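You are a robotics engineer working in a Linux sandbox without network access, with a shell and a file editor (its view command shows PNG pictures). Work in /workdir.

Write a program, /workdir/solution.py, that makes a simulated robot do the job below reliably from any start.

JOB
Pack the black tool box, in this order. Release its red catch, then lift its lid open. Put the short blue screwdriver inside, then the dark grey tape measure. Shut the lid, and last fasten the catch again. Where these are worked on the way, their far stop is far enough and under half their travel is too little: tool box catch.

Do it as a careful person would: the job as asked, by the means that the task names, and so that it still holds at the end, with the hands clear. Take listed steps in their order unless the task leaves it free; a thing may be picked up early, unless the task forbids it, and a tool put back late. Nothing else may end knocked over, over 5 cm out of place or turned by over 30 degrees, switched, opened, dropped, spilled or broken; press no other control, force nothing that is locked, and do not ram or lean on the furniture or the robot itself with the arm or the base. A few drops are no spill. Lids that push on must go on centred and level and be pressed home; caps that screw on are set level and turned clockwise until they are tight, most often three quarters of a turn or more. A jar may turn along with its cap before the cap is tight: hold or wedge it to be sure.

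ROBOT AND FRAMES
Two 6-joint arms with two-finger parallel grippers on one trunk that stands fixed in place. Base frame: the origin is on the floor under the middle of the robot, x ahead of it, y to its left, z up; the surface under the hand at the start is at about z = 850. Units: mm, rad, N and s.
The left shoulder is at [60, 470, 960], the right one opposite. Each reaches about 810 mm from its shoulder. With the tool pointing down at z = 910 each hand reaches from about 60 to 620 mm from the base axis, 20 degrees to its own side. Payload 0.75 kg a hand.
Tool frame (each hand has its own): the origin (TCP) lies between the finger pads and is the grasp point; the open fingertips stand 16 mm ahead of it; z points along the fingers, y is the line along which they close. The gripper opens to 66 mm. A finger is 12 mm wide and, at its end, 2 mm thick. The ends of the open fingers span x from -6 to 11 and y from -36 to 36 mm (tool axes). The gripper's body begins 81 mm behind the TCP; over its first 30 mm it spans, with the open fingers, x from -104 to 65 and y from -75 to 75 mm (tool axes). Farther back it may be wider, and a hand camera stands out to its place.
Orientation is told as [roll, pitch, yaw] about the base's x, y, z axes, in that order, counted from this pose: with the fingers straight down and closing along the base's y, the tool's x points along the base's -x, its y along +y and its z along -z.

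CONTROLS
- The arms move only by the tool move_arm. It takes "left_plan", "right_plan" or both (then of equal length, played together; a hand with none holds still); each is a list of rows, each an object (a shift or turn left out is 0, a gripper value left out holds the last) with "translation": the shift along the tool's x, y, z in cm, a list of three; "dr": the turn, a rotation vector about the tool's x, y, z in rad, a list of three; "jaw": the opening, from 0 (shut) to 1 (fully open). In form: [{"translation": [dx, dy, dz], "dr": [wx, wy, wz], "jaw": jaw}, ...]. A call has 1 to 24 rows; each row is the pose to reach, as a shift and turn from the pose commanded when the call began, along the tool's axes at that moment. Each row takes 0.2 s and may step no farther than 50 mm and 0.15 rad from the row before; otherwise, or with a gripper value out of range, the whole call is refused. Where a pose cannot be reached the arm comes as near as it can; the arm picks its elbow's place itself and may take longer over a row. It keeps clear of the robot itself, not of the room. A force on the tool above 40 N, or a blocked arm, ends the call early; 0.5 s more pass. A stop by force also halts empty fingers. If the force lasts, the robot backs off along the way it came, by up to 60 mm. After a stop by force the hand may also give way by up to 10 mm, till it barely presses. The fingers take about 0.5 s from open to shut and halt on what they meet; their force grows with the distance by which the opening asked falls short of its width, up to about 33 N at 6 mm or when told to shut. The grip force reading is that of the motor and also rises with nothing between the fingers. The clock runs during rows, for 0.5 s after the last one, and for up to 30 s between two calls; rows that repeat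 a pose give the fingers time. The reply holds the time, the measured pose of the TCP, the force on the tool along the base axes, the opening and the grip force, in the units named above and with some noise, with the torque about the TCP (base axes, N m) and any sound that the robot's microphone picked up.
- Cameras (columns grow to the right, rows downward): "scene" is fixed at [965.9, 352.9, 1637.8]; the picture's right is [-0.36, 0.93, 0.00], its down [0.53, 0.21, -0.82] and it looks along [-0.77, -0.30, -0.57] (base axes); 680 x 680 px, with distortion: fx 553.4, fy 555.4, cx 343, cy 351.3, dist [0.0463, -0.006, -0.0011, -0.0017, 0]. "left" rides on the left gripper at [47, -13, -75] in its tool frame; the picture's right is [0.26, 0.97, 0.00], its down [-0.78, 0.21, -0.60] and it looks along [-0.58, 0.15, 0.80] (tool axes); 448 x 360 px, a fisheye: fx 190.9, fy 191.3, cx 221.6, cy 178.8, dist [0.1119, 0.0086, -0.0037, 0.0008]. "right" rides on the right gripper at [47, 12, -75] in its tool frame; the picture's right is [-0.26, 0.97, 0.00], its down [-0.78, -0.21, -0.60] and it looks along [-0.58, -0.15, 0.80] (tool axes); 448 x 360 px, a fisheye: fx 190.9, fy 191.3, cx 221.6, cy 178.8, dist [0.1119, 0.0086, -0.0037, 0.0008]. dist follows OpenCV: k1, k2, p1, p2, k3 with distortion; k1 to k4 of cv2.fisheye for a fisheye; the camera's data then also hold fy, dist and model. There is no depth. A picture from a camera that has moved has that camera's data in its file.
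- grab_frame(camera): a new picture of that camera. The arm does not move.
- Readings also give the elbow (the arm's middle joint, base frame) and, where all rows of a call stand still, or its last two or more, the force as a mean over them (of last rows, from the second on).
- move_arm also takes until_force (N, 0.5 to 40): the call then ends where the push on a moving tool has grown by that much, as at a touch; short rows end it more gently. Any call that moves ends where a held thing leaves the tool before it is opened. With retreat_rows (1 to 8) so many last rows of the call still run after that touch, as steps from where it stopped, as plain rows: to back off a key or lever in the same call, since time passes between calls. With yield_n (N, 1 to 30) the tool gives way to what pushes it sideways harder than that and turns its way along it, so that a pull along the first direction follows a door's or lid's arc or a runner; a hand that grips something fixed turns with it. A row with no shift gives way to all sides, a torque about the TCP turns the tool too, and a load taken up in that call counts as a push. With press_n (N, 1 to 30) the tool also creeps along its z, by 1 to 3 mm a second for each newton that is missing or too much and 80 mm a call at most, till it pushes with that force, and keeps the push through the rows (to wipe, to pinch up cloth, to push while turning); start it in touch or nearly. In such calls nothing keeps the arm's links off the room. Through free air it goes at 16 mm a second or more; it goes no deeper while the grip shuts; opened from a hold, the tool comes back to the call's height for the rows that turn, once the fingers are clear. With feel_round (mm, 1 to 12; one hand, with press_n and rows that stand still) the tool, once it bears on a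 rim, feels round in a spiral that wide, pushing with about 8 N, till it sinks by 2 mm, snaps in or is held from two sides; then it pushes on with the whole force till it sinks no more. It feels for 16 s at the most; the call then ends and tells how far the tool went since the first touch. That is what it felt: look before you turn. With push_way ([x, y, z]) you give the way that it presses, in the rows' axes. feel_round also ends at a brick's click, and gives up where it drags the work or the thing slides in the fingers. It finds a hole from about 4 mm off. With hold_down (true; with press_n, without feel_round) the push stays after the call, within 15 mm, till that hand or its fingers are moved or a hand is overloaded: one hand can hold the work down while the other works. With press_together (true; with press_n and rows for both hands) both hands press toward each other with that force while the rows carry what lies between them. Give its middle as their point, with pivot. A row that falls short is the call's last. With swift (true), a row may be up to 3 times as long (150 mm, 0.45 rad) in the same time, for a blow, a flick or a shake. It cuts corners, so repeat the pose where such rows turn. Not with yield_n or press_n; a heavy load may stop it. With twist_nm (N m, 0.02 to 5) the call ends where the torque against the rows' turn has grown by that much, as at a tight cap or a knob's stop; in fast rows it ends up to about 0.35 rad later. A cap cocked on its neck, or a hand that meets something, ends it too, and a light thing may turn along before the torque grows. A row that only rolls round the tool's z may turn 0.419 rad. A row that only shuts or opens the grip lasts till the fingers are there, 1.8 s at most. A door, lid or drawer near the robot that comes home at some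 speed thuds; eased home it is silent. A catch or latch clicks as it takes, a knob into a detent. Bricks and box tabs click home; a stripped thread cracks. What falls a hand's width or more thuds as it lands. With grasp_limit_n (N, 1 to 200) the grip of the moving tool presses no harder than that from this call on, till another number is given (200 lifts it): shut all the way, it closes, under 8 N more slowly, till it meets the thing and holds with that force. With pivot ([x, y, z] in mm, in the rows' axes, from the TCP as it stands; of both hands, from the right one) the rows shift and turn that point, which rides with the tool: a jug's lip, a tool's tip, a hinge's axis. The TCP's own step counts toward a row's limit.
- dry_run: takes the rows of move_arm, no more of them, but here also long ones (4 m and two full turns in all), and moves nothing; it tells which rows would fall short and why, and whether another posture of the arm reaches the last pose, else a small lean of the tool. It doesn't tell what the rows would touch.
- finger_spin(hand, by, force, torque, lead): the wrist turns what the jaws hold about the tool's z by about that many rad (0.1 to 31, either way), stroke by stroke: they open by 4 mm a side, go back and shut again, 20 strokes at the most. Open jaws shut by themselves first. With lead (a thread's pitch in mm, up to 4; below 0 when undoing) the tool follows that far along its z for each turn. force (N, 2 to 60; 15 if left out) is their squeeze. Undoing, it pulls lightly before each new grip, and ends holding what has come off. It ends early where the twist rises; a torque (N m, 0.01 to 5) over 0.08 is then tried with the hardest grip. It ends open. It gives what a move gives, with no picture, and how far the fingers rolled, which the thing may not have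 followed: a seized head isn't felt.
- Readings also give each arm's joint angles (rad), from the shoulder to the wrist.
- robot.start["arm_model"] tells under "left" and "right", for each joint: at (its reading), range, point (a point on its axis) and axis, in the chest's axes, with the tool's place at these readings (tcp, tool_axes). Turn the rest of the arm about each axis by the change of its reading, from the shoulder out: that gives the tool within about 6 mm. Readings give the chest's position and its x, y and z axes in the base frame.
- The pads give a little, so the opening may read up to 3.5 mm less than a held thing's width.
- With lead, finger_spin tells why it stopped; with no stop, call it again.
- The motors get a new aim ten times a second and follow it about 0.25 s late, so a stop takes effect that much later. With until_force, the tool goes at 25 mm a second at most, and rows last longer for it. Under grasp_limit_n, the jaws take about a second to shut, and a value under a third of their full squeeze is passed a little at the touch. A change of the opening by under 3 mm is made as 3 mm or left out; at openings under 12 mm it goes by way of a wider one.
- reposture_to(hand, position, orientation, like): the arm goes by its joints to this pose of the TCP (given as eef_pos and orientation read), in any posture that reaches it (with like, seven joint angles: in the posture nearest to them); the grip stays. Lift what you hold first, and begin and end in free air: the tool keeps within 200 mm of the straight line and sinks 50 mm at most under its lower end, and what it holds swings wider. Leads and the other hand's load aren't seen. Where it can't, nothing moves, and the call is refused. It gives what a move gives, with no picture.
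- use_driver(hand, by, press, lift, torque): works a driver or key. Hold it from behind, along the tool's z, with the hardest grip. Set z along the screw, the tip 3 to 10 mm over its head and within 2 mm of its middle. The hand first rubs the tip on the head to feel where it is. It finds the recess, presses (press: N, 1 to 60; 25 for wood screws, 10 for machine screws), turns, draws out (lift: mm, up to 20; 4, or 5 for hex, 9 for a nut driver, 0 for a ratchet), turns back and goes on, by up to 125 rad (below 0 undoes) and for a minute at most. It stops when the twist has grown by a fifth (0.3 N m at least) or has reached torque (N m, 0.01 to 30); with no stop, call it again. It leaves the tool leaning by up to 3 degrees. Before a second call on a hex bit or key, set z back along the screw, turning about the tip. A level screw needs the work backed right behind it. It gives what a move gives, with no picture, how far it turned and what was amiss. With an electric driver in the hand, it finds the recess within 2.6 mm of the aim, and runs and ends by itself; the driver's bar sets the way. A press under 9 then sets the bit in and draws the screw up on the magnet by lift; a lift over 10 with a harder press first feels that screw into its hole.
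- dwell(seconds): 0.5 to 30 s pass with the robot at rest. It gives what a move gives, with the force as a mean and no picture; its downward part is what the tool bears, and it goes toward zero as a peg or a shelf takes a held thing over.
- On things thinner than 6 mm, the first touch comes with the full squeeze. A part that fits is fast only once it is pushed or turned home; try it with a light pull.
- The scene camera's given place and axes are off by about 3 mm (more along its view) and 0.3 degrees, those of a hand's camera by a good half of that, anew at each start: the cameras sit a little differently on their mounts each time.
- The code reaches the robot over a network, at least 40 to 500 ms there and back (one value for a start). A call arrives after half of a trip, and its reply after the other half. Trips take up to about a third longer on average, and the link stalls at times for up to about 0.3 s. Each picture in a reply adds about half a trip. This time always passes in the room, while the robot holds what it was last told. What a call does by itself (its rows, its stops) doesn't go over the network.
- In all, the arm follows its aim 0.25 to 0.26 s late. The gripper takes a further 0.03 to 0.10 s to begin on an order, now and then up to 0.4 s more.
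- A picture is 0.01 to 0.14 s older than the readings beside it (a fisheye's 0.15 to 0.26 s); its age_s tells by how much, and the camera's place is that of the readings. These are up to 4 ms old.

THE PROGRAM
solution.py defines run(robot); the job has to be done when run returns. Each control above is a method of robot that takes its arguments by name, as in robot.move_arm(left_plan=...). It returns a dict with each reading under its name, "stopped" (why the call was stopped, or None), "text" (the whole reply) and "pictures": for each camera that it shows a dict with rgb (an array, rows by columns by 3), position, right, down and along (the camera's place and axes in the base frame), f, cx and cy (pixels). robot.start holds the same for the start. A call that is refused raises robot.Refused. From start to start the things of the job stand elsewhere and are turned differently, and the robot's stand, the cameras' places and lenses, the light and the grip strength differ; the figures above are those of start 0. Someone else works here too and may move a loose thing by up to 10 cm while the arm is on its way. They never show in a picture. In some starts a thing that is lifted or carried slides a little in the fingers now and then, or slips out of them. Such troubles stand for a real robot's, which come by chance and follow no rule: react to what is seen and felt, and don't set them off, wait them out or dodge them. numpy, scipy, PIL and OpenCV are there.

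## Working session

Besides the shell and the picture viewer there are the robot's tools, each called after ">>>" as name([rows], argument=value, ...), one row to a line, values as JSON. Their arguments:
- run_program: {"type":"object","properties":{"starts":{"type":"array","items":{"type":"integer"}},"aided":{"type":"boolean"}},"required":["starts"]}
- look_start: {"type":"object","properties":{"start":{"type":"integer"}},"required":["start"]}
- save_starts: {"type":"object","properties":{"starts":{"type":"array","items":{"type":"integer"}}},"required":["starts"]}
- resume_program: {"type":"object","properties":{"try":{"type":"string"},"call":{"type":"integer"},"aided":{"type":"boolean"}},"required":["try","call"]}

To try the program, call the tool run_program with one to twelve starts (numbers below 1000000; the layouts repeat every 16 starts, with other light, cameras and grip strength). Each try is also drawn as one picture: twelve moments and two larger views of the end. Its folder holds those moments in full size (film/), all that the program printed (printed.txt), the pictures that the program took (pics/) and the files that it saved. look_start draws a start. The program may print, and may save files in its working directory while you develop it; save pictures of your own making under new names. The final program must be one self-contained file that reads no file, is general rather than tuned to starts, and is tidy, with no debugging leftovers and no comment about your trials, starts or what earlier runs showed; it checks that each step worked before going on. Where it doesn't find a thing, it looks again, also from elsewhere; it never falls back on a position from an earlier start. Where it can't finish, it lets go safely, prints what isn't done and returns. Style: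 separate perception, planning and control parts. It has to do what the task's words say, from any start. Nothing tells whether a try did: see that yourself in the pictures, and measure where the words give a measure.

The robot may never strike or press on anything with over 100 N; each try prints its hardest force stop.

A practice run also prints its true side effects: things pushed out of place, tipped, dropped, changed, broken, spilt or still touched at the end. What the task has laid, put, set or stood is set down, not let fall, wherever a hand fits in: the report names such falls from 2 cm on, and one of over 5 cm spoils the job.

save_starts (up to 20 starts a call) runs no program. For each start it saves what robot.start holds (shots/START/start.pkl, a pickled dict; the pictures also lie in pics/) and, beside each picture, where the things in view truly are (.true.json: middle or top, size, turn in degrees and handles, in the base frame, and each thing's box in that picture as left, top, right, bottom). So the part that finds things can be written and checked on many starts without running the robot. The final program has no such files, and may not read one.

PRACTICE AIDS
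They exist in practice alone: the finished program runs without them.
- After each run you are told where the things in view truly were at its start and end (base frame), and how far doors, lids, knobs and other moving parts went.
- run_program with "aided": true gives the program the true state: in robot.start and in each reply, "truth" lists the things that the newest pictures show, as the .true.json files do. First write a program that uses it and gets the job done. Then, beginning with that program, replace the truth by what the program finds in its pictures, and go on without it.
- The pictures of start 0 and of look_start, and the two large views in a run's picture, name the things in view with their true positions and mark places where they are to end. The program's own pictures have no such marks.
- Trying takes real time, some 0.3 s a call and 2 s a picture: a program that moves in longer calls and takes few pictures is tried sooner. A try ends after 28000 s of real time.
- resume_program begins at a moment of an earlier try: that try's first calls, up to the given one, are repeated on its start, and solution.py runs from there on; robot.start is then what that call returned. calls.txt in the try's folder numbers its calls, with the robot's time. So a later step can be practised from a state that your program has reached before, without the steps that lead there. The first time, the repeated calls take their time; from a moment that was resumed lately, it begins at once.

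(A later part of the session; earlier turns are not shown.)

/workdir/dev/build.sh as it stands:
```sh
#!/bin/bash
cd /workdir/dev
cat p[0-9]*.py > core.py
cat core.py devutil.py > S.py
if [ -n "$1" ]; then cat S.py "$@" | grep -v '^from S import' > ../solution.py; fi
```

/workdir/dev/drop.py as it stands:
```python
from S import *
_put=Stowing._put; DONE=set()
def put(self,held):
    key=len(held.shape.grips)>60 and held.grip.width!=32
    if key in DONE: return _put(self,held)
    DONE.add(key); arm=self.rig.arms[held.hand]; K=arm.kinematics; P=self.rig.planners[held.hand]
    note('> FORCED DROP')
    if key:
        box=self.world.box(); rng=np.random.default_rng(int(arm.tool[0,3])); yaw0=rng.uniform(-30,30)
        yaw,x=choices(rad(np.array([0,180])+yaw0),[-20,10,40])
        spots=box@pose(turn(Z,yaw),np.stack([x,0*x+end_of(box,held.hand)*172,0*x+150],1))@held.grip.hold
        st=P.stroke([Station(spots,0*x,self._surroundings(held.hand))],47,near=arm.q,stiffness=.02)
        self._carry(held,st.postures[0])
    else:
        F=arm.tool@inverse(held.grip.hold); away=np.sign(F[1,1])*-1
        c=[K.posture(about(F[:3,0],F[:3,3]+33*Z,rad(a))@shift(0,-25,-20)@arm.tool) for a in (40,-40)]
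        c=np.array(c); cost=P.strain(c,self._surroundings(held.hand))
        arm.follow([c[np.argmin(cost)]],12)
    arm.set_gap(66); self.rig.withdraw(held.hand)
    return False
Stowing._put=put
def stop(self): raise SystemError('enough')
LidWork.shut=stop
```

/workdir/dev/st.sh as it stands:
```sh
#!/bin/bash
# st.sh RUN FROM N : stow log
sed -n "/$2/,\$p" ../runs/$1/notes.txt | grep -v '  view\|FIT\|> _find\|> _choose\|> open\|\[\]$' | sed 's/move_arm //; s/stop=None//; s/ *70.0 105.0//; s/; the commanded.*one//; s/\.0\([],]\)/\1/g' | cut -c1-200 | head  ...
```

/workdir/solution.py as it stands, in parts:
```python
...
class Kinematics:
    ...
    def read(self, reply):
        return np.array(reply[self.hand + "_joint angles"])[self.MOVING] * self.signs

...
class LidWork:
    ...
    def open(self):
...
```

```bash
cd /workdir/dev; cat p4_control.py p5_rig.py devutil.py
```

```text
# ======================================================================================
# Control
# ======================================================================================

class Arm:
    """Moves one arm along true postures, making up for its joint offsets, sag and friction."""

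    ROWS, ROW_MM, ROW_RAD = 24, 46.0, 0.138

    def __init__(self, link, kinematics, world):
        self.link, self.kinematics, self.world, self.hand = link, kinematics, world, kinematics.hand
        self.heading = np.zeros(6)
        self.anchor()

    def anchor(self):
        """Reckons the commanded pose afresh from the readings; the arm has to hang free."""
        self.command = self.kinematics.tool(self.read_q + self._lead(self.read_q))

    @property
    def read_q(self):
        return self.kinematics.read(self.link.reply)

    @property
    def q(self):
        return self.read_q + self.world.offsets(self.hand)

    @property
    def tool(self):
        return self.kinematics.tool(self.q)

    @property
    def gap(self):
        return self.link.reply[self.hand + "_finger_gap"]

    def view(self, screens, load=()):
        picture = self.link.picture(self.hand)
        return View(self.hand, picture, screens, self.kinematics.tool(self.read_q), self.read_q, self.gap, load)

    def blocks(self):
        return arm_blocks(self.kinematics, self.q)

    def _lead(self, q):
        """How far the command has to lead the joints at this posture, going the way they head."""
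        wrist = self.kinematics.links(q)[1] - self.kinematics.shoulder
        lever = np.hypot(wrist[0], wrist[1]) / 500
        sag = np.array([0, 0.35 - 1.75 * lever, -0.25, 0, -0.25, 0])
        friction = np.array([0.15, 0.15 + 0.85 * lever, 0.35, 0.15, 0.2, 0.15])
        return rad(sag + friction * self.heading)

    def _head(self, step):
        self.heading = np.clip(self.heading + step / rad(0.3), -1, 1)

    def _paced(self, postures, speed):
        """The way through the postures, one posture a row, easing in and out."""
        q = np.vstack([np.linspace(a, b, 12)[:-1] for a, b in zip(postures, postures[1:])] + [postures[-1]])
        tools = self.kinematics.tool(q)
        mm = np.linalg.norm(np.diff(tools[:, :3, 3], axis=0), axis=1)
        angle = np.linalg.norm(rotvec(np.swapaxes(tools[:-1, :3, :3], 1, 2) @ tools[1:, :3, :3]), axis=1)
        done = np.r_[0, np.cumsum(np.max([mm, 300 * angle, 200 * np.abs(np.diff(q, axis=0)).max(1)], 0) + 1e-9)]
        pace = np.ones(int(done[-1] / speed) + 2)
        pace[[0, -1]] = 0.5
        at = np.cumsum(pace) / pace.sum() * done[-1]
        return np.transpose([np.interp(at, done, column) for column in q.T])

    def _aims(self, route):
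        """The commands that take the tool through a row of postures."""
        before, aims = self.read_q, []
        for q in route - self.world.offsets(self.hand):
            self._head(q - before)
            aims.append(self.kinematics.tool(q + self._lead(q)))
            before = q
        return aims + aims[-1:]

    def follow(self, postures, speed=36.0, gap=None, rise=0.0):
        """Goes through the postures at speed mm a row, aiming rise mm higher for a load. Joint friction can pass
        for a force, so it goes on after such a stop as long as it gains way. False if it doesn't get through."""
        route = self._paced(np.vstack([self.q, *postures]), speed)
        for attempt in range(3):
            if self._play(shift(0, 0, rise) @ self._aims(route), gap):
                return True
            done = np.abs(route - self.q).sum(1).argmin()
            if "force" not in (self.link.reply["stopped"] or "") or (attempt and done < 2):
                break
            route = route[done:]
        return False

    def nudge(self, up):
        """Raises the command by some mm, or lowers it."""
        self._play([shift(0, 0, up * share) @ self.command for share in (0.3, 0.7, 1, 1)])

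    def step(self, by):
        """Shifts the tool a little from where it is, through free air."""
        goal = self.kinematics.posture(shift(by) @ self.tool)
        if not np.isnan(goal).any():
            self.follow([goal], 5)
            self.settle(goal, within=3)

    def settle(self, goal, within=2.0, tries=4):
        """Trims the command until the arm rests in the posture; gives the distance left at the tool."""
        target = self.kinematics.tool(goal)
        for _ in range(tries):
            distance, angle = apart(self.tool, target)
            if distance < within and angle < rad(1.5):
                break
            step, before = np.clip(goal - self.q, -0.04, 0.04), self._lead(self.read_q)
            self._head(np.where(np.abs(step) > rad(0.15), 2 * step, 0))
            q = self.kinematics.posture(self.command) + step + 0.8 * (self._lead(self.read_q) - before)
            if np.isnan(q).any() or not self._play([self.kinematics.tool(q)] * 2):
                break
        return apart(self.tool, target)[0]

    def push_home(self, goal):
        """Trims toward a posture that lies just beyond a stop, for as long as the hand still gains way."""
        left = self.settle(goal, tries=0)
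        for _ in range(3):
            before, left = left, self.settle(goal, tries=1)
            if before - left < 2:
                break

    def set_gap(self, gap):
        self._play([self.command] * 4, gap)

    def _play(self, aims, gap=None):
        """Sends the commands as rows. False if the arm stopped or fell short."""
        poses = [self.command]
        for aim in aims:
            distance, angle = apart(poses[-1], aim)
            poses += line(poses[-1], aim, 25) if distance > self.ROW_MM or angle > self.ROW_RAD else [aim]
        for part in np.array_split(poses[1:], -(-(len(poses) - 1) // self.ROWS)):
            jaw = {} if gap is None else {"jaw": float(np.clip(gap / FULL_GAP, 0, 1))}
            rows = [{"translation": (step[:3, 3] / 10).tolist(), "dr": rotvec(step[:3, :3]).tolist(), **jaw}
                    for step in inverse(self.command) @ part]
            reply = self.link.call("move_arm", **{self.hand + "_plan": rows})
            self.command = part[-1]
            if reply["stopped"]:
                self.heading, self.command = np.zeros(6), self.kinematics.tool(self.read_q)
                return False
            if "out of reach" in reply["text"]:
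                self.anchor()
                return False
        return True


class Link:
    """The line to the robot; keeps the newest readings."""

    def __init__(self, robot):
        self.robot, self.reply = robot, robot.start

    def call(self, name, **arguments):
        try:
            self.reply = getattr(self.robot, name)(**arguments)
        except self.robot.Refused as refusal:
            raise Trouble(f"the robot refused a move: {refusal}") from None
        return self.reply

    def picture(self, camera):
        return self.robot.grab_frame(camera=camera)["pictures"][camera]


class Rig:
    """Both arms and the cameras, with what is known of the scene."""

    def __init__(self, robot):
        self.link = Link(robot)
        kinematics = {hand: Kinematics(hand, robot.start) for hand in HANDS}
        self.world = World(kinematics)
        self.arms = {hand: Arm(self.link, kinematics[hand], self.world) for hand in HANDS}
        self.planners = {hand: Planner(kinematics[hand], self.world) for hand in HANDS}
        self.box_found = False

    def fixtures(self, hand):
        """What a hand has to keep clear of, the bench and the box aside."""
        return [MAST, *BACK_CORNERS, *self.arms[other(hand)].blocks()]

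    def obstacles(self, hand, low=False):
        """What a hand has to keep clear of on its way; low lets it go among the things on the bench."""
        box = self.world.box()
        of_box = box_obstacles(box, self.world.lid) + [catch_obstacle(box)] if self.box_found else [BOX_AREA]
        return self.fixtures(hand) + of_box + [BENCH] + [BENCH_THINGS] * (not low)

    def travel(self, hand, goal, gap=None, load=(), low=False):
        """Takes an arm to a posture by a clear way, gently if it carries something."""
        arm = self.arms[hand]
        way = self.planners[hand].way(arm.q, goal, self.obstacles(hand, low), max(arm.gap, gap or 0), load)
        if not arm.follow(way, 15 if len(load) else 36, gap):
            raise Trouble(f"the {hand} arm was stopped on its way")
        arm.anchor()

    def park(self, hand, swing=0.0):
        """Holds a hand high at its own side."""
        arm = self.arms[hand]
        goal = rad([side_of(hand) * swing, -17, 83, 0, 114, 0])
        if np.abs(goal - arm.q).max() > rad(6):
            self.travel(hand, goal)

    def withdraw(self, hand):
        """Draws a hand back along its fingers, as far as the arm allows."""
        arm = self.arms[hand]
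        postures = arm.kinematics.posture(np.array([arm.tool @ shift(0, 0, -back) for back in range(10, 71, 10)]))
        postures = postures[np.cumprod(self.planners[hand].ease(postures) > -rad(2)) > 0]
        if len(postures):
            arm.follow(postures, 12)

    def stand_clear(self):
        """Frees both hands from whatever they are at and parks them, as far as that can be done."""
        for hand, arm in self.arms.items():
            try:
                if self.planners[hand].clearance(arm.q, self.obstacles(hand))[0] < 15:
                    arm.set_gap(max(arm.gap, HANDLE_GAP))
                    self.withdraw(hand)
                self.park(hand)
            except Trouble as trouble:
                print(f"While standing clear: {trouble}.")

    def scene_view(self):
        return View("scene", self.link.picture("scene"), [block for arm in self.arms.values() for block in arm.blocks()])

    def hand_view(self, hand, load=()):
        return self.arms[hand].view(self.arms[other(hand)].blocks(), load)

    def align(self, view, with_tab=True):
        """Refines the box's place and the arm's offsets by a hand's view; False if the box isn't as expected."""
        self.world.loosen(World.OFFSETS[view.name], rad(0.25))
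        for most_surprise in (4, 6):
            fit = self.world.fit([view], with_tab)
            if fit and fit.share > 0.68 and fit.surprise < most_surprise:
                self.world.accept(fit)
                return True
            self.box_nudged(10)
        return False

    def look_down(self, hand, point, distance):
        """A hand's view of a spot on the bench; None if the arm can't get there."""
        station = look_station([*point[:2], BENCH_Z], distance, self.obstacles(hand))
        stroke = self.planners[hand].stroke([station], room=40, near=self.arms[hand].q, stiffness=0.03)
        if stroke.postures is None:
            return None
        self.travel(hand, stroke.postures[0], gap=FULL_GAP)
        return self.hand_view(hand)

    def overviews(self):
        """Views in which to search for the box, each from another place or with the arms elsewhere."""
        for swing in (0, 50):
            for hand in HANDS:
                self.park(hand, swing)
            yield self.scene_view()
        for hand in HANDS:
            for x in (230, 480):
                view = self.look_down(hand, [x, 0], 330)
                if view:
                    yield view
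            self.park(hand)

    def find_box(self, lids):
        """Finds the box afresh, with its lid at one of the given angles, and has each hand sight it."""
        world = self.world
        if self.box_found:
            world.loosen(World.CATCH_ANGLE, rad(10))
        for view in self.overviews():
            fits = []
            for lid in lids:
                world.assume(World.LID_ANGLE, lid, 1e-4)
                fits.append(world.find_box(view))
            fit = max(filter(None, fits), key=lambda fit: fit.score, default=None)
            if fit and fit.share > 0.6 and fit.score > 35:
                world.accept(fit)
                self.box_found = True
                if all(self._sight_box(hand) for hand in HANDS):
                    return
        raise Trouble("the tool box can't be found")

    def _sight_box(self, hand):
        """Looks at the box in several postures, which shows how far the arm's readings are off."""
        self.park(other(hand))
        box, side, good = self.world.box(), side_of(hand), 0
        frame = box @ pose(turn(Z, 0 if box[0, 0] > 0 else np.pi))
        for (x, y, z), (roll, pitch, yaw) in SIGHTING_POSES:
            axes = Rotation.from_euler("xyz", [side * roll, pitch, side * yaw], degrees=True).as_matrix() @ DOWN
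            q = self.arms[hand].kinematics.posture(frame @ pose(axes, [x, side * y, z]))
            if good < 3 and np.isfinite(self.planners[hand].strain(q[None], self.obstacles(hand), room=100)[0]):
                self.travel(hand, q, gap=FULL_GAP)
                good += self.align(self.hand_view(hand))
        self.park(hand)
        return good > 0

    def take_up(self, hand, stations, gap):
        """Begins a stroke: goes to its first station, sights the box from there, and enters the second.

        stations is called for the stations as the newest estimate has them. Gives the postures from the second on.
        """
        arm, near = self.arms[hand], None
        for looks in range(4):
            stroke = self.planners[hand].stroke(stations(), gap, near=near)
            if stroke.postures is None:
                raise Trouble(f"the {hand} arm can't reach its work")
            if looks and apart(arm.tool, arm.kinematics.tool(stroke.postures[0]))[0] < 25:
                if arm.follow(stroke.postures[:2], 12) and arm.settle(stroke.postures[1]) < 6:
                    return stroke.postures[1:]
                break
            near = stroke.postures[0]
            self.travel(hand, near, gap)
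            if not self.align(self.hand_view(hand)):
                raise Trouble("the box doesn't look as expected")
        raise Trouble(f"the {hand} hand didn't get to its place")

    def box_nudged(self, by=2.5):
        """The box may have slid by some mm."""
        self.world.loosen(World.BOX, [by, by, 0, by / BOX_HALF_LENGTH])


import pickle, time, glob, json, sys
np.set_printoptions(suppress=True,linewidth=200)
deg=np.degrees
def truth_box(truth):
    t={x['name']:x for x in truth}
    c=np.array(t['tool box catch']['pivot']);l=np.array(t['tool box lid']['pivot'])
    u=c-l;u[2]=0;u/=np.linalg.norm(u);o=(c+l)/2+2*u
    return np.array([o[0],o[1],850,np.arctan2(u[1],u[0])])
def thing(truth,n):
    for x in truth or []:
        if x['name']==n: return x
    return {}
def read_tool(r,h): return pose(Rotation.from_euler('xyz',r[h+'_orientation']).as_matrix()@np.diag([-1.,1,-1]), r[h+'_eef_pos'])
def gam(v,s=1):
    im=(255*(v.rgb/255.)**0.7).astype(np.uint8)
    return im if s==1 else cv2.resize(im,None,fx=s,fy=s,interpolation=cv2.INTER_CUBIC)
def drawfit(w,v,state=None,s=1):
    state=w.state if state is None else state
    im=gam(v,s); m,p,n,(o,wt)=w._measure(v,state,4,True)
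    hit=(wt*np.exp(-.5*o**2)).max(1) if len(p) else []
    for a,h in zip(p,hit): cv2.circle(im,tuple(np.round((a+.5)*s-.5).astype(int)),1,(0,255,0) if h>.15 else (255,0,0),-1)
    return im
def sheet(ims,n,name='/workdir/tmp/a.png'):
    H=max(i.shape[0] for i in ims);W=max(i.shape[1] for i in ims)
    ims=[np.pad(i,((0,H-i.shape[0]),(0,W-i.shape[1]),(0,0))) for i in ims]
    while len(ims)%n: ims.append(np.zeros_like(ims[0]))
    cv2.imwrite(name,np.vstack([np.hstack(ims[i:i+n]) for i in range(0,len(ims),n)])[...,::-1])

LOG={'views':[],'calls':[]}
def note(*a):
    with open('notes.txt','a') as f: print(*a,file=f)
def tnow(reply,name):
    return thing(reply.get('truth'),name).get('now')
def instrument():
    call0=Link.call
    def call(self,name,**kw):
        r=call0(self,name,**kw)
        h='left' if 'left_plan' in kw else 'right'
        LOG['calls'].append((name,kw,{k:v for k,v in r.items() if k!='pictures'}))
        self.n=getattr(self,'n',0)+1
        snd=[l for l in r['text'].split('\n') if 'sound' in l.lower() or 'heard' in l.lower() or 'microph' in l.lower()]
        note(f"  c{self.n} {name} {h[0]} rows{len(kw.get(h+'_plan',[]))} t{r['clock']:.0f} pos{np.round(r[h+'_eef_pos']).tolist()} F{np.round(r[h+'_ft_force']).tolist()} gap{r[h+'_finger_gap']} g{r[h+'_grip_force']} stop={r['stopped']}",'OOR' if 'out of reach' in r['text'] else '',snd or '',tnow(r,'tool box catch'),tnow(r,'tool box lid'))
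        return r
    Link.call=call
    pic0=Link.picture
    def picture(self,c):
        self.n=getattr(self,'n',0)+1
        r=self.robot.grab_frame(camera=c); self.truth=r.get('truth')
        LOG['truth']=self.truth
        return r['pictures'][c]
    Link.picture=picture
    init0=View.__init__
    def init(self,name,picture,screens=(),tool=None,q=None,gap=None,load=()):
        init0(self,name,picture,screens,tool,q,gap,load)
        w=LOG.get('world')
        LOG['views'].append(dict(args=(name,picture,tool,q,gap,load),screens=[(b.frame,b.half) for b in screens],truth=LOG.get('truth'),state=None if w is None else w.state.copy(),spread=None if w is None else w.spread.copy()))
        note(f"  view {len(LOG['views'])-1} {name}")
    View.__init__=init
    winit=World.__init__
    def wi(self,k):
        winit(self,k); LOG['world']=self
    World.__init__=wi
    fit0=World.accept
def save_log(robot):
    pickle.dump(dict(views=LOG['views'],calls=LOG['calls'],start={k:v for k,v in robot.start.items()}),open('log.pkl','wb'))
def load_log(d):
    L=pickle.load(open(glob.glob(f'/workdir/runs/{d}*/log.pkl')[0],'rb')); st=L['start']
    K={h:Kinematics(h,st) for h in HANDS}
    def get(i):
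        e=L['views'][i]; w=World(K); w.state,w.spread=e['state'].copy(),e['spread'].copy()
        a=e['args']; return View(a[0],a[1],[Block(-h,h,f) for f,h in e.get('screens',[])],*a[2:]),w,e['truth']
    return L,get
def guarded(fn):
    def run(robot):
        instrument()
        try: fn(robot)
        except Exception:
            import traceback; traceback.print_exc(limit=-4,file=sys.stdout)
        save_log(robot)
    return run
class Fake:
    def __init__(s,st): s.start=st
def rig_at(d,c,view):
    """A rig as it was after call number c, with the estimate of a view."""
    L,get=load_log(d); p=glob.glob(f'/workdir/runs/{d}*/notes.txt')[0]
    ls=[int(l.split()[0][1:]) for l in open(p) if l.startswith('  c')]
    st=dict(L['start']); st.update(L['calls'][ls.index(c)][2]); rig=Rig(Fake(st))
    e=L['views'][view]; rig.world.state,rig.world.spread=e['state'].copy(),e['spread'].copy(); rig.box_found=True
    return rig
def ground_frame(x,y,yaw): return pose(turn(Z,yaw),[x,y,BENCH_Z])
```

```bash
cd /workdir/dev; ./build.sh dbg.py drop.py; python -c "import ast;ast.parse(open('../solution.py').read())"
```

```text
(no output)
```

>>> run_program(starts=[57,34,56,52], aided=true)

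```text
start 57: the program ran to its end; ended at 222 s after 107 calls; force stops 0; side effects: none; picture: runs/014_start57/film.png
truly, at the start (base frame, mm): tool box catch middle [317.0, 31.0, 961.0], turned to 0.0 degrees (shut 0.0, open 70.0); tool box lid middle [427.0, 13.0, 996.0], turned to -0.0 degrees (shut 0.0, open 105.0); stubby screwdriver middle [454.0, 289.0, 866.0], turned 57.0 degrees; tool box middle [431.0, 13.0, 912.0], turned -5.0 degrees; tape measure middle [435.0, -296.0, 883.0], turned 152.0 degrees
truly, at the end (base frame, mm): tool box catch middle [322.0, 44.0, 938.0], turned to 70.0 degrees (shut 0.0, open 70.0); tool box lid middle [587.0, -2.0, 1063.0], turned to 105.0 degrees (shut 0.0, open 105.0); stubby screwdriver middle [434.0, 104.0, 862.0], turned -6.0 degrees; tool box middle [435.0, 11.0, 912.0], turned -5.0 degrees; tape measure middle [397.0, -74.0, 886.0], turned 175.0 degrees; grease tin middle [640.0, -50.0, 869.0], turned -90.0 degrees; right bench drawer middle [478.0, -68.0, 715.0], slid to 0.0 (shut 0.0, open 380.0); ball bearing middle [630.0, 70.0, 859.0], turned -90.0 degrees; shop rag middle [733.0, -302.0, 853.0], its own corners [[626.0, -205.0, 853.0], [634.0, -403.0, 853.0], [833.0, -395.0, 854.0], [825.0, -198.0, 853.0]], 100% lying open
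truly, parts that move: tool box catch turns from 0 (shut) to 70 (open) degrees: 0 at the start, 0 to 70 on the way, 70 at the end; tool box lid turns from 0 (shut) to 105 (open) degrees: -0 at the start, -0 to 105 on the way, 105 at the end; bronze bush of cover one slides from 0 (shut) to 14 (open) mm: 0 at the start, 0 to 0 on the way, 0 at the end; bronze bush of cover two slides from 0 (shut) to 14 (open) mm: 0 at the start, 0 to 0 on the way, 0 at the end; press lever turns from 0 (shut) to 95 (open) degrees: -0 at the start, -0 to -0 on the way, -0 at the end; left bench drawer slides from 0 (shut) to 380 (open) mm: 0 at the start, 0 to 0 on the way, 0 at the end; press ram slides from 0 (shut) to 42 (open) mm: -0 at the start, -0 to -0 on the way, -0 at the end; right bench drawer slides from 0 (shut) to 380 (open) mm: 0 at the start, 0 to 0 on the way, 0 at the end
Traceback (most recent call last):
  File "solution.py", line 1852, in run
    try: fn(robot)
         ~~^^^^^^^
  File "solution.py", line 1773, in run
    while steps and accomplish(rig, *steps[0]):
                    ~~~~~~~~~~^^^^^^^^^^^^^^^^
  File "solution.py", line 1751, in accomplish
    step()
    ~~~~^^
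  File "solution.py", line 1916, in stop
    def stop(self): raise SystemError('enough')
                    ^^^^^^^^^^^^^^^^^^^^^^^^^^^
SystemError: enough

start 34: the program ran to its end; ended at 254 s after 110 calls; force stops 0; side effects: stubby screwdriver was dropped, not set down; stubby screwdriver was let fall 14 cm into its place; picture: runs/014_start34/film.png
truly, at the start (base frame, mm): tool box catch middle [314.0, -25.0, 961.0], turned to 0.0 degrees (shut 0.0, open 70.0); tool box lid middle [422.0, -52.0, 996.0], turned to -0.0 degrees (shut 0.0, open 105.0); stubby screwdriver middle [461.0, 382.0, 866.0], turned -55.0 degrees; tool box middle [426.0, -53.0, 912.0], turned -9.0 degrees; tape measure middle [328.0, -389.0, 883.0], turned 99.0 degrees
truly, at the end (base frame, mm): tool box catch middle [317.0, -10.0, 938.0], turned to 70.0 degrees (shut 0.0, open 70.0); tool box lid middle [577.0, -78.0, 1063.0], turned to 105.0 degrees (shut 0.0, open 105.0); stubby screwdriver middle [358.0, 53.0, 863.0], turned -104.0 degrees; tool box middle [427.0, -52.0, 912.0], turned -10.0 degrees; tape measure middle [399.0, -139.0, 886.0], turned 171.0 degrees; grease tin middle [630.0, -71.0, 869.0], turned -90.0 degrees; right bench drawer middle [428.0, -118.0, 715.0], slid to 0.0 (shut 0.0, open 380.0); ball bearing middle [620.0, 49.0, 859.0], turned -90.0 degrees; shop rag middle [683.0, -352.0, 853.0], its own corners [[576.0, -255.0, 853.0], [584.0, -453.0, 853.0], [783.0, -445.0, 854.0], [775.0, -248.0, 853.0]], 100% lying open
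truly, parts that move: tool box catch turns from 0 (shut) to 70 (open) degrees: 0 at the start, 0 to 70 on the way, 70 at the end; tool box lid turns from 0 (shut) to 105 (open) degrees: -0 at the start, -0 to 105 on the way, 105 at the end; right bench drawer slides from 0 (shut) to 380 (open) mm: 0 at the start, 0 to 0 on the way, 0 at the end; bronze bush of cover one slides from 0 (shut) to 14 (open) mm: 0 at the start, 0 to 0 on the way, 0 at the end; bronze bush of cover two slides from 0 (shut) to 14 (open) mm: 0 at the start, 0 to 0 on the way, 0 at the end; left bench drawer slides from 0 (shut) to 380 (open) mm: 0 at the start, 0 to 0 on the way, 0 at the end; press ram slides from 0 (shut) to 42 (open) mm: -0 at the start, -0 to -0 on the way, -0 at the end; heater switch turns from 0 (shut) to 90 (open) degrees: 0 at the start, 0 to 0 on the way, 0 at the end
Traceback (most recent call last):
  File "solution.py", line 1852, in run
    try: fn(robot)
         ~~^^^^^^^
  File "solution.py", line 1773, in run
    while steps and accomplish(rig, *steps[0]):
                    ~~~~~~~~~~^^^^^^^^^^^^^^^^
  File "solution.py", line 1751, in accomplish
    step()
    ~~~~^^
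  File "solution.py", line 1916, in stop
    def stop(self): raise SystemError('enough')
                    ^^^^^^^^^^^^^^^^^^^^^^^^^^^
SystemError: enough

start 56: the program ran to its end; ended at 232 s after 113 calls; force stops 0; side effects: none; picture: runs/014_start56/film.png
truly, at the start (base frame, mm): tool box catch middle [272.0, 30.0, 961.0], turned to 0.0 degrees (shut 0.0, open 70.0); tool box lid middle [382.0, 14.0, 996.0], turned to -0.0 degrees (shut 0.0, open 105.0); stubby screwdriver middle [394.0, 333.0, 866.0], turned -31.0 degrees; tool box middle [386.0, 14.0, 912.0], turned -4.0 degrees; tape measure middle [280.0, -238.0, 883.0], turned 179.0 degrees; bronze bush of cover one middle [570.0, 363.0, 884.0], slid to 0.0 (shut 0.0, open 14.0); bearing cover middle [570.0, 363.0, 865.0], turned -90.0 degrees; press ram middle [720.0, 500.0, 1074.0], slid to -0.0 (shut 0.0, open 42.0); press lever middle [741.0, 441.0, 1227.0], turned to -0.0 degrees (shut 0.0, open 95.0)
truly, at the end (base frame, mm): tool box catch middle [273.0, 45.0, 938.0], turned to 70.0 degrees (shut 0.0, open 70.0); tool box lid middle [538.0, 4.0, 1063.0], turned to 105.0 degrees (shut 0.0, open 105.0); stubby screwdriver middle [392.0, 78.0, 862.0], turned -66.0 degrees; tool box middle [386.0, 14.0, 912.0], turned -4.0 degrees; tape measure middle [348.0, -75.0, 886.0], turned 178.0 degrees; grease tin middle [580.0, -7.0, 869.0], turned -90.0 degrees; right bench drawer middle [378.0, -68.0, 715.0], slid to 0.0 (shut 0.0, open 380.0); shop rag middle [633.0, -302.0, 853.0], its own corners [[526.0, -205.0, 853.0], [534.0, -403.0, 853.0], [733.0, -395.0, 854.0], [725.0, -198.0, 853.0]], 100% lying open; bronze bush of cover one middle [570.0, 363.0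, 884.0], slid to 0.0 (shut 0.0, open 14.0); bearing cover middle [570.0, 363.0, 865.0], turned -90.0 degrees
truly, parts that move: tool box catch turns from 0 (shut) to 70 (open) degrees: 0 at the start, 0 to 70 on the way, 70 at the end; tool box lid turns from 0 (shut) to 105 (open) degrees: -0 at the start, -0 to 105 on the way, 105 at the end; bronze bush of cover one slides from 0 (shut) to 14 (open) mm: 0 at the start, 0 to 0 on the way, 0 at the end; press ram slides from 0 (shut) to 42 (open) mm: -0 at the start, -0 to -0 on the way, -0 at the end; press lever turns from 0 (shut) to 95 (open) degrees: -0 at the start, -0 to -0 on the way, -0 at the end; bronze bush of cover two slides from 0 (shut) to 14 (open) mm: 0 at the start, 0 to 0 on the way, 0 at the end; left bench drawer slides from 0 (shut) to 380 (open) mm: 0 at the start, 0 to 0 on the way, 0 at the end; right bench drawer slides from 0 (shut) to 380 (open) mm: 0 at the start, 0 to 0 on the way, 0 at the end
Traceback (most recent call last):
  File "solution.py", line 1852, in run
    try: fn(robot)
         ~~^^^^^^^
  File "solution.py", line 1773, in run
    while steps and accomplish(rig, *steps[0]):
                    ~~~~~~~~~~^^^^^^^^^^^^^^^^
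  File "solution.py", line 1751, in accomplish
    step()
    ~~~~^^
  File "solution.py", line 1916, in stop
    def stop(self): raise SystemError('enough')
                    ^^^^^^^^^^^^^^^^^^^^^^^^^^^
SystemError: enough

start 52: the program ran to its end; ended at 237 s after 115 calls; force stops 0; side effects: stubby screwdriver was dropped, not set down; stubby screwdriver was let fall 11 cm into its place; picture: runs/014_start52/film.png
truly, at the start (base frame, mm): tool box catch middle [189.0, -41.0, 961.0], turned to 0.0 degrees (shut 0.0, open 70.0); tool box lid middle [300.0, -50.0, 996.0], turned to -0.0 degrees (shut 0.0, open 105.0); stubby screwdriver middle [363.0, 256.0, 866.0], turned -100.0 degrees; tool box middle [304.0, -50.0, 912.0], turned 0.0 degrees; tape measure middle [330.0, -351.0, 883.0], turned 109.0 degrees; grease tin middle [510.0, -100.0, 869.0], turned -90.0 degrees; bronze bush of cover one middle [500.0, 270.0, 884.0], slid to 0.0 (shut 0.0, open 14.0); press ram middle [720.0, 450.0, 1074.0], slid to -0.0 (shut 0.0, open 42.0); bearing cover middle [500.0, 270.0, 865.0], turned -90.0 degrees; ball bearing middle [500.0, 20.0, 859.0], turned -90.0 degrees; press lever middle [741.0, 390.0, 1227.0], turned to -0.0 degrees (shut 0.0, open 95.0)
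truly, at the end (base frame, mm): tool box catch middle [193.0, -28.0, 938.0], turned to 70.0 degrees (shut 0.0, open 70.0); tool box lid middle [461.0, -48.0, 1063.0], turned to 105.0 degrees (shut 0.0, open 105.0); stubby screwdriver middle [251.0, 128.0, 898.0], turned 72.0 degrees; tool box middle [309.0, -50.0, 912.0], turned 1.0 degrees; tape measure middle [300.0, -143.0, 886.0], turned -179.0 degrees; grease tin middle [510.0, -100.0, 869.0], turned -90.0 degrees; right bench drawer middle [378.0, -118.0, 715.0], slid to 0.0 (shut 0.0, open 380.0); ball bearing middle [500.0, 20.0, 859.0], turned -90.0 degrees; bronze bush of cover one middle [500.0, 270.0, 884.0], slid to 0.0 (shut 0.0, open 14.0); bearing cover middle [500.0, 270.0, 865.0], turned -90.0 degrees; press ram middle [720.0, 450.0, 1074.0], slid to -0.0 (shut 0.0, open 42.0)
truly, parts that move: tool box catch turns from 0 (shut) to 70 (open) degrees: 0 at the start, 0 to 70 on the way, 70 at the end; tool box lid turns from 0 (shut) to 105 (open) degrees: -0 at the start, -0 to 105 on the way, 105 at the end; bronze bush of cover one slides from 0 (shut) to 14 (open) mm: 0 at the start, 0 to 0 on the way, 0 at the end; press ram slides from 0 (shut) to 42 (open) mm: -0 at the start, -0 to -0 on the way, -0 at the end; press lever turns from 0 (shut) to 95 (open) degrees: -0 at the start, -0 to -0 on the way, -0 at the end; bronze bush of cover two slides from 0 (shut) to 14 (open) mm: 0 at the start, 0 to 0 on the way, 0 at the end; left bench drawer slides from 0 (shut) to 380 (open) mm: 0 at the start, 0 to 0 on the way, 0 at the end; right bench drawer slides from 0 (shut) to 380 (open) mm: 0 at the start, 0 to 0 on the way, 0 at the end
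Traceback (most recent call last):
  File "solution.py", line 1852, in run
    try: fn(robot)
         ~~^^^^^^^
  File "solution.py", line 1773, in run
    while steps and accomplish(rig, *steps[0]):
                    ~~~~~~~~~~^^^^^^^^^^^^^^^^
  File "solution.py", line 1751, in accomplish
    step()
    ~~~~^^
  File "solution.py", line 1916, in stop
    def stop(self): raise SystemError('enough')
                    ^^^^^^^^^^^^^^^^^^^^^^^^^^^
SystemError: enough
```

```bash
cd /workdir/dev; ./st.sh 014_start34 'FORCED' 30; echo; ./st.sh 014_start52 'FORCED' 45; cat sv.py it.py
```

```text
> FORCED DROP
  c55 l rows23 t136 pos[460, 256, 1022] F[1, 0, -9] gap33.4 g24.5
  c56 l rows22 t142 pos[416, 124, 1017] F[10, -11, -1] gap33.4 g23.6
  c57 l rows4 t144 pos[416, 124, 1017] F[11, -13, 1] gap66.1 g0.2
  c58 l rows8 t146 pos[392, 122, 1085] F[0, -0, -8] gap66.1 g0.1
  c60 l rows5 t149 pos[352, 162, 1120] F[12, -15, 8] gap66.1 g0.0
  c62 l rows7 t152 pos[404, 300, 1118] F[15, -10, 8] gap66.1 g0.0
  c64 l rows5 t154 pos[486, 268, 1103] F[-15, 10, -8] gap66.1 g0.1
  c66 l rows6 t157 pos[352, 268, 1121] F[13, -8, 6] gap66.1 g0.0
  c68 l rows8 t160 pos[468, 439, 1120] F[-16, 2, -10] gap66.1 g0.0
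  c70 l rows12 t164 pos[382, 130, 1098] F[11, -11, 6] gap66.1 g0.1
  c72 l rows7 t167 pos[261, 86, 1121] F[-6, 16, -12] gap66.1 g0.1
  c74 l rows14 t172 pos[307, 473, 1184] F[12, -1, 8] gap66.1 g0.1
  c76 r rows19 t177 pos[307, 42, 1097] F[-6, -15, -6] gap65.7 g0.1
  c78 r rows16 t182 pos[384, -392, 1116] F[16, 6, 8] gap65.7 g0.1
  c80 r rows5 t184 pos[467, -368, 1113] F[-15, -6, -10] gap65.7 g0.1
  c82 r rows8 t188 pos[278, -364, 1118] F[9, 5, 5] gap65.7 g0.0
  SEE scre [364, 77, 869] -104.0 159 [([378, 58], -144, 33, 0.52, 0.72)]
  c84 r rows6 t190 pos[302, -469, 1187] F[-11, 2, -14] gap65.7 g0.1
  grip None
> stow tape measure
  c85 r rows6 t193 pos[385, -396, 1123] F[1, -1, 8] gap65.7 g0.1
  SEE tape [328, -389, 883] 99.0 1 [([327, -392], 99, 32, 0.78, 1.0)]
  grip ('right', 32, [[0, 0, -1], [0, 0, 42]])
> _pick tape measure  right 
  c87 r rows17 t200 pos[324, -390, 1007] F[15, 4, 4] gap53.6 g0.0
  SEE tape [328, -389, 883] 99.0 1 [([328, -390], 99, 32, 0.88, 1.0)]
  c89 r rows4 t203 pos[326, -388, 949] F[3, -0, 7] gap53.6 g0.1
  SEE tape [328, -389, 883] 99.0 1 [([330, -390], 98, 32, 0.89, 1.0)]
  c91 r rows8 t206 pos[329, -389, 892] F[1, 2, 8] gap53.6 g0.0

> FORCED DROP
  c60 l rows15 t134 pos[341, 216, 1017] F[-11, 10, -7] gap33.3 g33.0
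  c61 l rows14 t137 pos[266, 122, 1016] F[-7, 14, -7] gap33.3 g32.9
  c62 l rows4 t140 pos[267, 122, 1016] F[-1, 4, -3] gap66.1 g0.0
  c63 l rows8 t142 pos[267, 120, 1087] F[-9, 14, -10] gap66.1 g0.0
  SEE scre [247, 121, 874] 71.0 100 [([223, 115], -150, 33, 0.56, 0.59)]
  grip ('left', 6, [[-0.34, 0.24, -0.91], [54.31, -1.64, 22.62]])
> _pick screwdriver  left 
  c65 l rows16 t147 pos[196, 96, 1029] F[5, -18, 5] gap28.1 g0.0
  c66 l rows15 t151 pos[130, 96, 985] F[0, -17, 2] gap28.1 g0.0
  SEE scre [247, 121, 874] 71.0 100 [([185, 120], 3, 33, 0.47, 0.69)]
  SEE scre [247, 121, 874] 71.0 100 [([185, 119], 0, 33, 0.46, 0.69)]
  grip ('left', 33, [[0.34, 0, -0.94], [-1.13, 0, 19.61]])
> _pick screwdriver  left 
  c69 l rows7 t154 pos[146, 123, 985] F[1, -16, 1] gap55.1 g0.1
  c72 l rows6 t156 pos[107, 163, 1112] F[0, -1, -9] gap66.1 g0.1
  c74 l rows11 t160 pos[304, 300, 1122] F[-8, 4, -8] gap66.1 g0.1
  c76 l rows5 t162 pos[385, 273, 1113] F[-11, 8, -8] gap66.1 g0.1
  c78 l rows8 t165 pos[195, 270, 1119] F[6, -9, 6] gap66.1 g0.1
  c80 l rows11 t168 pos[351, 479, 1122] F[-10, -1, -8] gap66.1 g0.0
  c82 l rows14 t172 pos[301, 106, 1117] F[-10, 14, -10] gap66.1 g0.1
  SEE scre [247, 121, 874] 71.0 100 [([215, 116], 30, 33, 0.55, 0.68)]
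  c84 l rows14 t176 pos[302, 475, 1183] F[12, -0, 9] gap66.1 g0.0
  grip None
> stow tape measure
  c85 r rows5 t178 pos[296, -394, 1120] F[13, 3, 8] gap65.5 g0.1
  SEE tape [330, -351, 883] 109.0 1 [([330, -356], 108, 32, 0.63, 1.0)]
  grip ('right', 32, [[0, 0, -1], [0, 0, 42]])
> _pick tape measure  right 
  c87 r rows18 t186 pos[324, -346, 1018] F[0, 0, 6] gap53.6 g0.1
  SEE tape [330, -351, 883] 109.0 1 [([330, -353], 108, 32, 0.9, 1.0)]
  c89 r rows4 t188 pos[325, -345, 949] F[2, -2, 7] gap53.6 g0.0
  SEE tape [330, -351, 883] 109.0 1 [([331, -353], 108, 32, 0.93, 1.0)]
  c91 r rows7 t192 pos[329, -347, 892] F[1, 1, 7] gap53.6 g0.1
  c92 r rows2 t193 pos[328, -347, 892] F[6, 4, -2] gap53.6 g0.1
  c93 r rows2 t194 pos[327, -348, 892] F[11, 5, -5] gap53.6 g0.1
  c94 r rows2 t195 pos[328, -347, 894] F[12, 5, -3] gap53.6 g0.1
  c95 r rows4 t197 pos[328, -347, 894] F[12, 6, -0] gap31.7 g33.0
  c96 r rows7 t199 pos[327, -346, 956] F[2, 1, -12] gap31.7 g33.3
> FORCED DROP
  c97 r rows20 t203 pos[323, -372, 938] F[-15, -4, -3] gap31.7 g32.7
  c98 r rows4 t205 pos[323, -372, 938] F[-9, -2, -1] gap65.5 g0.0
  c99 r rows8 t207 pos[368, -362, 989] F[-21, -6, -4] gap65.5 g0.1
  SEE tape [307, -391, 883] 112.0 1 [([310, -395], 110, 32, 0.69, 1.0)]
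  grip ('right', 32, [[0, 0, -1], [0, 0, 42]])
from S import *
# usage: sv.py run:view[:s|t] ...   draws views with sightings
ims=[]
for a in sys.argv[1:]:
    d,i,*n=a.split(':'); L,get=load_log(d); v,w,t=get(int(i)); s=1.3
    im=gam(v,s) if v.name!='scene' else gam(v,0.85)
    s=im.shape[1]/v.rgb.shape[1]
    if n:
        item=screwdriver() if n[0]=='s' else tape_measure()
        for sg in sightings(w,v,item)[:1]:
            print(a,sg.frame[:2,3].round(),round(sg.quality,2),round(sg.visible,2),sg.shape.grips[0].width)
            for part in sg.shape.parts:
                p=v.project(place(inverse(w.camera(v))@sg.frame,part.points))
                cv2.polylines(im,[cv2.convexHull(np.round(p*s).astype(np.int32))],True,(255,255,0),1)
    ims.append(im)
sheet(ims,min(3,len(ims)))
from S import *
d,a,b,n=sys.argv[1],int(sys.argv[2]),int(sys.argv[3]),sys.argv[4]
n={'s':'stubby screwdriver','t':'tape measure'}[n]
L=pickle.load(open(f'/workdir/runs/{d}/log.pkl','rb'))
ls=[l for l in open(f'/workdir/runs/{d}/notes.txt') if l.startswith('  c')]
for l,(_,kw,r) in zip(ls,L['calls']):
    c=int(l.split()[0][1:])
    if a<=c<=b:
        h='left' if 'left_plan' in kw else 'right'; t=r['truth']; x=thing(t,n); T=read_tool(r,h)
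        p=x.get('handles',[x.get('centre')])[0]
        print(c,h[0],'pos',np.round(r[h+'_eef_pos']),'z',T[:3,2].round(2),'F',np.round(r[h+'_ft_force']),'gap',r[h+'_finger_gap'],'|',p,x.get('yaw'),x.get('tilt'),x.get('foot_top_z'),'in tool',p and place(inverse(T),p).round(),'box',thing(t,'tool box').get('centre'))
```

```bash
cd /workdir/dev; ls ../runs | tr '\n' ' '; echo; grep -n 'stop=[^N]' ../runs/012_start43/notes.txt | cut -c1-260; python it.py 012_start43 50 92 s | cut -c1-200
```

```text
002_start3 003_start12 003_start22 003_start3 004_start3 005_start25 005_start3 006_start12 007_start3 008_start0 008_start11 009_start0 009_start11 010_start33 010_start34 010_start36 010_start37 010_start38 010_start39 010_start40 010_start41 010_start42 010_start43 010_start45 010_start47 011_start34 011_start38 011_start43 011_start52 011_start55 011_start56 011_start57 011_start58 012_start34 012_start38 012_start43 012_start56 012_start57 012_start58 013_start34 013_start52 013_start56 013_start57 014_start34 014_start52 014_start56 014_start57 
91:  c57 move_arm l rows12 t122 pos[440.0, 94.0, 1033.0] F[1.0, -1.0, 1.0] gap0.0 g19.7 stop=stopped in row 8 (left hand): the held thing left the tool; the commanded pose is now the measured one  ['heard: thud'] 70.0 105.0
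122:  c73 move_arm r rows21 t152 pos[449.0, -207.0, 1111.0] F[-10.0, -7.0, -10.0] gap0.0 g21.4 stop=stopped in row 16 (right hand): the held thing left the tool; the commanded pose is now the measured one  ['heard: thud'] 70.0 105.0
50 l pos [412. 276. 927.] z [ 0.35 -0.16 -0.92] F [ 1. -2.  7.] gap 55.1 | [435.0, 272.0, 866.0] -23.0 0 [850.0, 883.0] in tool [ 2.  6. 65.] box [487.0, -52.0, 912.0]
52 l pos [426. 269. 872.] z [ 0.35 -0.14 -0.93] F [-6.  3.  4.] gap 55.1 | [435.0, 272.0, 866.0] -23.0 0 [850.0, 883.0] in tool [-4.  6.  9.] box [487.0, -52.0, 912.0]
53 l pos [430. 268. 873.] z [ 0.35 -0.14 -0.93] F [-13.   5.   2.] gap 55.1 | [435.0, 272.0, 866.0] -23.0 0 [850.0, 883.0] in tool [-1.  6.  7.] box [487.0, -52.0, 912.0]
54 l pos [431. 267. 874.] z [ 0.35 -0.15 -0.92] F [-6.  2.  3.] gap 34.0 | [436.0, 271.0, 867.0] -23.0 1 [851.0, 884.0] in tool [-0.  5.  7.] box [487.0, -52.0, 912.0]
55 l pos [429. 269. 937.] z [ 0.34 -0.14 -0.93] F [  0.  -1. -11.] gap 34.0 | [434.0, 273.0, 930.0] -23.0 1 [913.0, 947.0] in tool [-1.  5.  8.] box [487.0, -52.0, 912.0]
56 l pos [ 448.  176. 1035.] z [ 0.25 -0.23 -0.94] F [-13.  10.  -7.] gap 34.0 | [453.0, 178.0, 1029.0] -45.0 2 [1010.0, 1047.0] in tool [0. 4. 6.] box [487.0, -52.0, 912.0]
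57 l pos [ 440.   94. 1033.] z [ 0.16 -0.31 -0.94] F [ 1. -1.  1.] gap 0.0 | [484.0, 118.0, 871.0] -176.0 135 [831.0, 899.0] in tool [ 59.  48. 151.] box [487.0, -52.0, 912.0]
58 l pos [ 440.   95. 1033.] z [ 0.16 -0.31 -0.94] F [0. 0. 0.] gap 47.0 | [484.0, 118.0, 871.0] -176.0 135 [831.0, 899.0] in tool [ 59.  48. 151.] box [487.0, -52.0, 912.0]
60 l pos [ 309.  474. 1187.] z [ 0.06 -0.   -1.  ] F [11. -1.  8.] gap 47.0 | [484.0, 118.0, 871.0] -176.0 135 [831.0, 899.0] in tool [-143. -361.  327.] box [487.0, -52.0, 912.0]
61 r pos [ 447. -446. 1111.] z [ 0.18  0.1  -0.98] F [-13.   1.  -7.] gap 65.9 | [484.0, 118.0, 871.0] -176.0 135 [831.0, 899.0] in tool [  0. 538. 297.] box [487.0, -52.0, 912.0]
63 r pos [ 536. -326. 1018.] z [ 0.06  0.16 -0.98] F [-18.  -5.  -5.] gap 54.0 | [484.0, 118.0, 871.0] -176.0 135 [831.0, 899.0] in tool [ 51. 416. 215.] box [487.0, -52.0, 912.0]
65 r pos [ 534. -314.  955.] z [ 0.05  0.17 -0.98] F [ 1. -0.  5.] gap 54.0 | [484.0, 118.0, 871.0] -176.0 135 [831.0, 899.0] in tool [ 59. 411. 152.] box [487.0, -52.0, 912.0]
67 r pos [ 532. -302.  901.] z [ 0.06  0.17 -0.98] F [ 2. -0.  6.] gap 54.0 | [484.0, 118.0, 871.0] -176.0 135 [831.0, 899.0] in tool [ 52. 409.  97.] box [487.0, -52.0, 912.0]
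68 r pos [ 533. -304.  897.] z [ 0.06  0.17 -0.98] F [-16.  -4.  -1.] gap 54.0 | [484.0, 118.0, 871.0] -176.0 135 [831.0, 899.0] in tool [ 51. 412.  93.] box [487.0, -52.0, 912.0]
69 r pos [ 535. -304.  899.] z [ 0.06  0.17 -0.98] F [-17.  -5.  -2.] gap 54.0 | [484.0, 118.0, 871.0] -176.0 135 [831.0, 899.0] in tool [ 53. 411.  96.] box [487.0, -52.0, 912.0]
70 r pos [ 536. -304.  900.] z [ 0.06  0.17 -0.98] F [-3. -1.  4.] gap 32.6 | [484.0, 118.0, 871.0] -176.0 135 [831.0, 899.0] in tool [ 53. 412.  95.] box [487.0, -52.0, 912.0]
71 r pos [ 534. -306.  964.] z [ 0.05  0.16 -0.99] F [  0.   0. -11.] gap 32.6 | [484.0, 118.0, 871.0] -176.0 135 [831.0, 899.0] in tool [ 59. 404. 155.] box [487.0, -52.0, 912.0]
72 r pos [ 477. -259. 1257.] z [ 0.61  0.21 -0.77] F [10.  5.  2.] gap 32.6 | [484.0, 118.0, 871.0] -176.0 135 [831.0, 899.0] in tool [132. 361. 379.] box [487.0, -52.0, 912.0]
73 r pos [ 449. -207. 1111.] z [ 0.22  0.06 -0.97] F [-10.  -7. -10.] gap 0.0 | [483.0, 118.0, 871.0] -176.0 135 [831.0, 899.0] in tool [-188.  246.  261.] box [486.0, -52.0, 912.0]
74 r pos [ 449. -206. 1111.] z [ 0.22  0.07 -0.97] F [-6. -4. -6.] gap 45.9 | [483.0, 118.0, 871.0] -176.0 135 [831.0, 899.0] in tool [-187.  246.  262.] box [486.0, -52.0, 912.0]
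76 r pos [ 410. -248. 1121.] z [ 0.23  0.14 -0.96] F [13.  9.  9.] gap 65.9 | [483.0, 118.0, 871.0] -176.0 135 [831.0, 899.0] in tool [-178.  272.  310.] box [486.0, -52.0, 912.0]
78 r pos [ 434. -404. 1117.] z [ 0.26 -0.04 -0.96] F [14.  4.  6.] gap 65.9 | [483.0, 118.0, 871.0] -176.0 135 [831.0, 899.0] in tool [  1. 532. 229.] box [486.0, -52.0, 912.0]
80 r pos [ 509. -370. 1103.] z [ 0.48 -0.03 -0.88] F [-13.  -5.  -5.] gap 65.9 | [483.0, 118.0, 871.0] -176.0 135 [831.0, 899.0] in tool [108. 499. 178.] box [486.0, -52.0, 912.0]
82 r pos [ 382. -373. 1117.] z [ 0.06 -0.03 -1.  ] F [14.  4.  6.] gap 65.9 | [483.0, 118.0, 871.0] -176.0 135 [831.0, 899.0] in tool [-97. 497. 235.] box [486.0, -52.0, 912.0]
84 r pos [ 480. -590. 1115.] z [ 0.23 -0.06 -0.97] F [-12.   4.  -7.] gap 65.9 | [483.0, 118.0, 871.0] -176.0 135 [831.0, 899.0] in tool [389. 609. 193.] box [486.0, -52.0, 912.0]
86 r pos [ 447. -187. 1117.] z [ 0.22  0.13 -0.97] F [-14. -11. -11.] gap 65.9 | [483.0, 118.0, 871.0] -176.0 135 [831.0, 899.0] in tool [-121.  242.  286.] box [486.0, -52.0, 912.0]
88 r pos [ 315. -476. 1185.] z [ 0.04 -0.05 -1.  ] F [10.  1.  6.] gap 65.9 | [483.0, 118.0, 871.0] -176.0 135 [831.0, 899.0] in tool [-161.  608.  291.] box [486.0, -52.0, 912.0]
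89 l pos [ 489.  232. 1132.] z [-0.2  -0.94 -0.28] F [-19.   3.  -5.] gap 55.9 | [483.0, 118.0, 871.0] -176.0 135 [831.0, 899.0] in tool [-185.  118.  182.] box [486.0, -52.0, 912.0]
90 l pos [ 629.  184. 1062.] z [ 0.17 -0.88  0.45] F [-25.   6.   3.] gap 55.9 | [483.0, 118.0, 871.0] -176.0 135 [831.0, 899.0] in tool [-230.   80.  -52.] box [486.0, -52.0, 912.0]
92 l pos [ 636.  131. 1099.] z [ 0.16 -0.87  0.46] F [-28.  10.   1.] gap 55.9 | [483.0, 118.0, 871.0] -176.0 135 [831.0, 899.0] in tool [-236.   76. -119.] box [486.0, -52.0, 912.0]
```

```bash
cd /workdir/dev; grep -l 'left the\|slipp\|leaves' ../runs/*/notes.txt; grep -h 'stop=[^N]' ../runs/*/notes.txt | sed 's/.*stop=//' | sed 's/[0-9.]\+/N/g' | cut -c1-90 | sort | uniq -c
```

```text
../runs/010_start38/notes.txt
../runs/010_start42/notes.txt
../runs/011_start43/notes.txt
../runs/012_start38/notes.txt
../runs/012_start43/notes.txt
     10 stopped in row N (left hand): the force on the tool passed its limit at N N (the readings 
      3 stopped in row N (left hand): the held thing left the tool; the commanded pose is now the 
      5 stopped in row N (right hand): the force on the tool passed its limit at N N (the readings
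      3 stopped in row N (right hand): the held thing left the tool; the commanded pose is now the
```

```bash
cd /workdir/runs; ls 011_start43 | head -20; for r in 010_start38 010_start42 011_start43 012_start38 012_start43; do echo == $r; grep -n 'left the tool' $r/notes.txt | cut -c1-130; cat $r/printed.txt | head -5; done; grep -n 'left the\|slip' 011_start43/calls.txt | head
```

```text
calls.txt
film
film.png
log.pkl
notes.txt
pics
printed.txt
solution.py
== 010_start38
89:  c58 move_arm l rows7 t130 pos[435.0, 336.0, 936.0] F[0.0, 0.0, -0.0] gap0.0 g19.2 stop=stopped in row 7 (left hand): the held
While trying to fasten the catch: the catch isn't to be seen.
While trying to fasten the catch: the catch isn't to be seen.
While trying to fasten the catch: the catch isn't to be seen.
While trying to fasten the catch: the catch isn't to be seen.
Not done: fasten the catch.
== 010_start42
171:  c111 move_arm r rows7 t257 pos[394.0, -286.0, 957.0] F[-1.0, -0.0, 1.0] gap0.0 g25.8 stop=stopped in row 7 (right hand): the
While trying to open the lid: the box doesn't look as expected.
While trying to shut the lid: the handle isn't between the fingers.
The tool box is packed and fastened.
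== 011_start43
93:  c59 move_arm l rows13 t123 pos[459.0, 108.0, 1098.0] F[3.0, -3.0, 3.0] gap0.0 g19.0 stop=stopped in row 8 (left hand): the he
While trying to put the screwdriver in: the screwdriver can't be found.
While trying to put the screwdriver in: the screwdriver doesn't stay in the hand.
While trying to put the screwdriver in: the screwdriver doesn't stay in the hand.
While trying to put the screwdriver in: the screwdriver can't be found.
Not done: put the screwdriver in, put the tape measure in, shut the lid, fasten the catch.
== 012_start38
122:  c73 move_arm r rows7 t166 pos[457.0, -287.0, 961.0] F[-3.0, -0.0, -1.0] gap0.0 g18.3 stop=stopped in row 7 (right hand): the
The tool box is packed and fastened.
== 012_start43
91:  c57 move_arm l rows12 t122 pos[440.0, 94.0, 1033.0] F[1.0, -1.0, 1.0] gap0.0 g19.7 stop=stopped in row 8 (left hand): the hel
122:  c73 move_arm r rows21 t152 pos[449.0, -207.0, 1111.0] F[-10.0, -7.0, -10.0] gap0.0 g21.4 stop=stopped in row 16 (right hand)
The tool box is packed and fastened.
```

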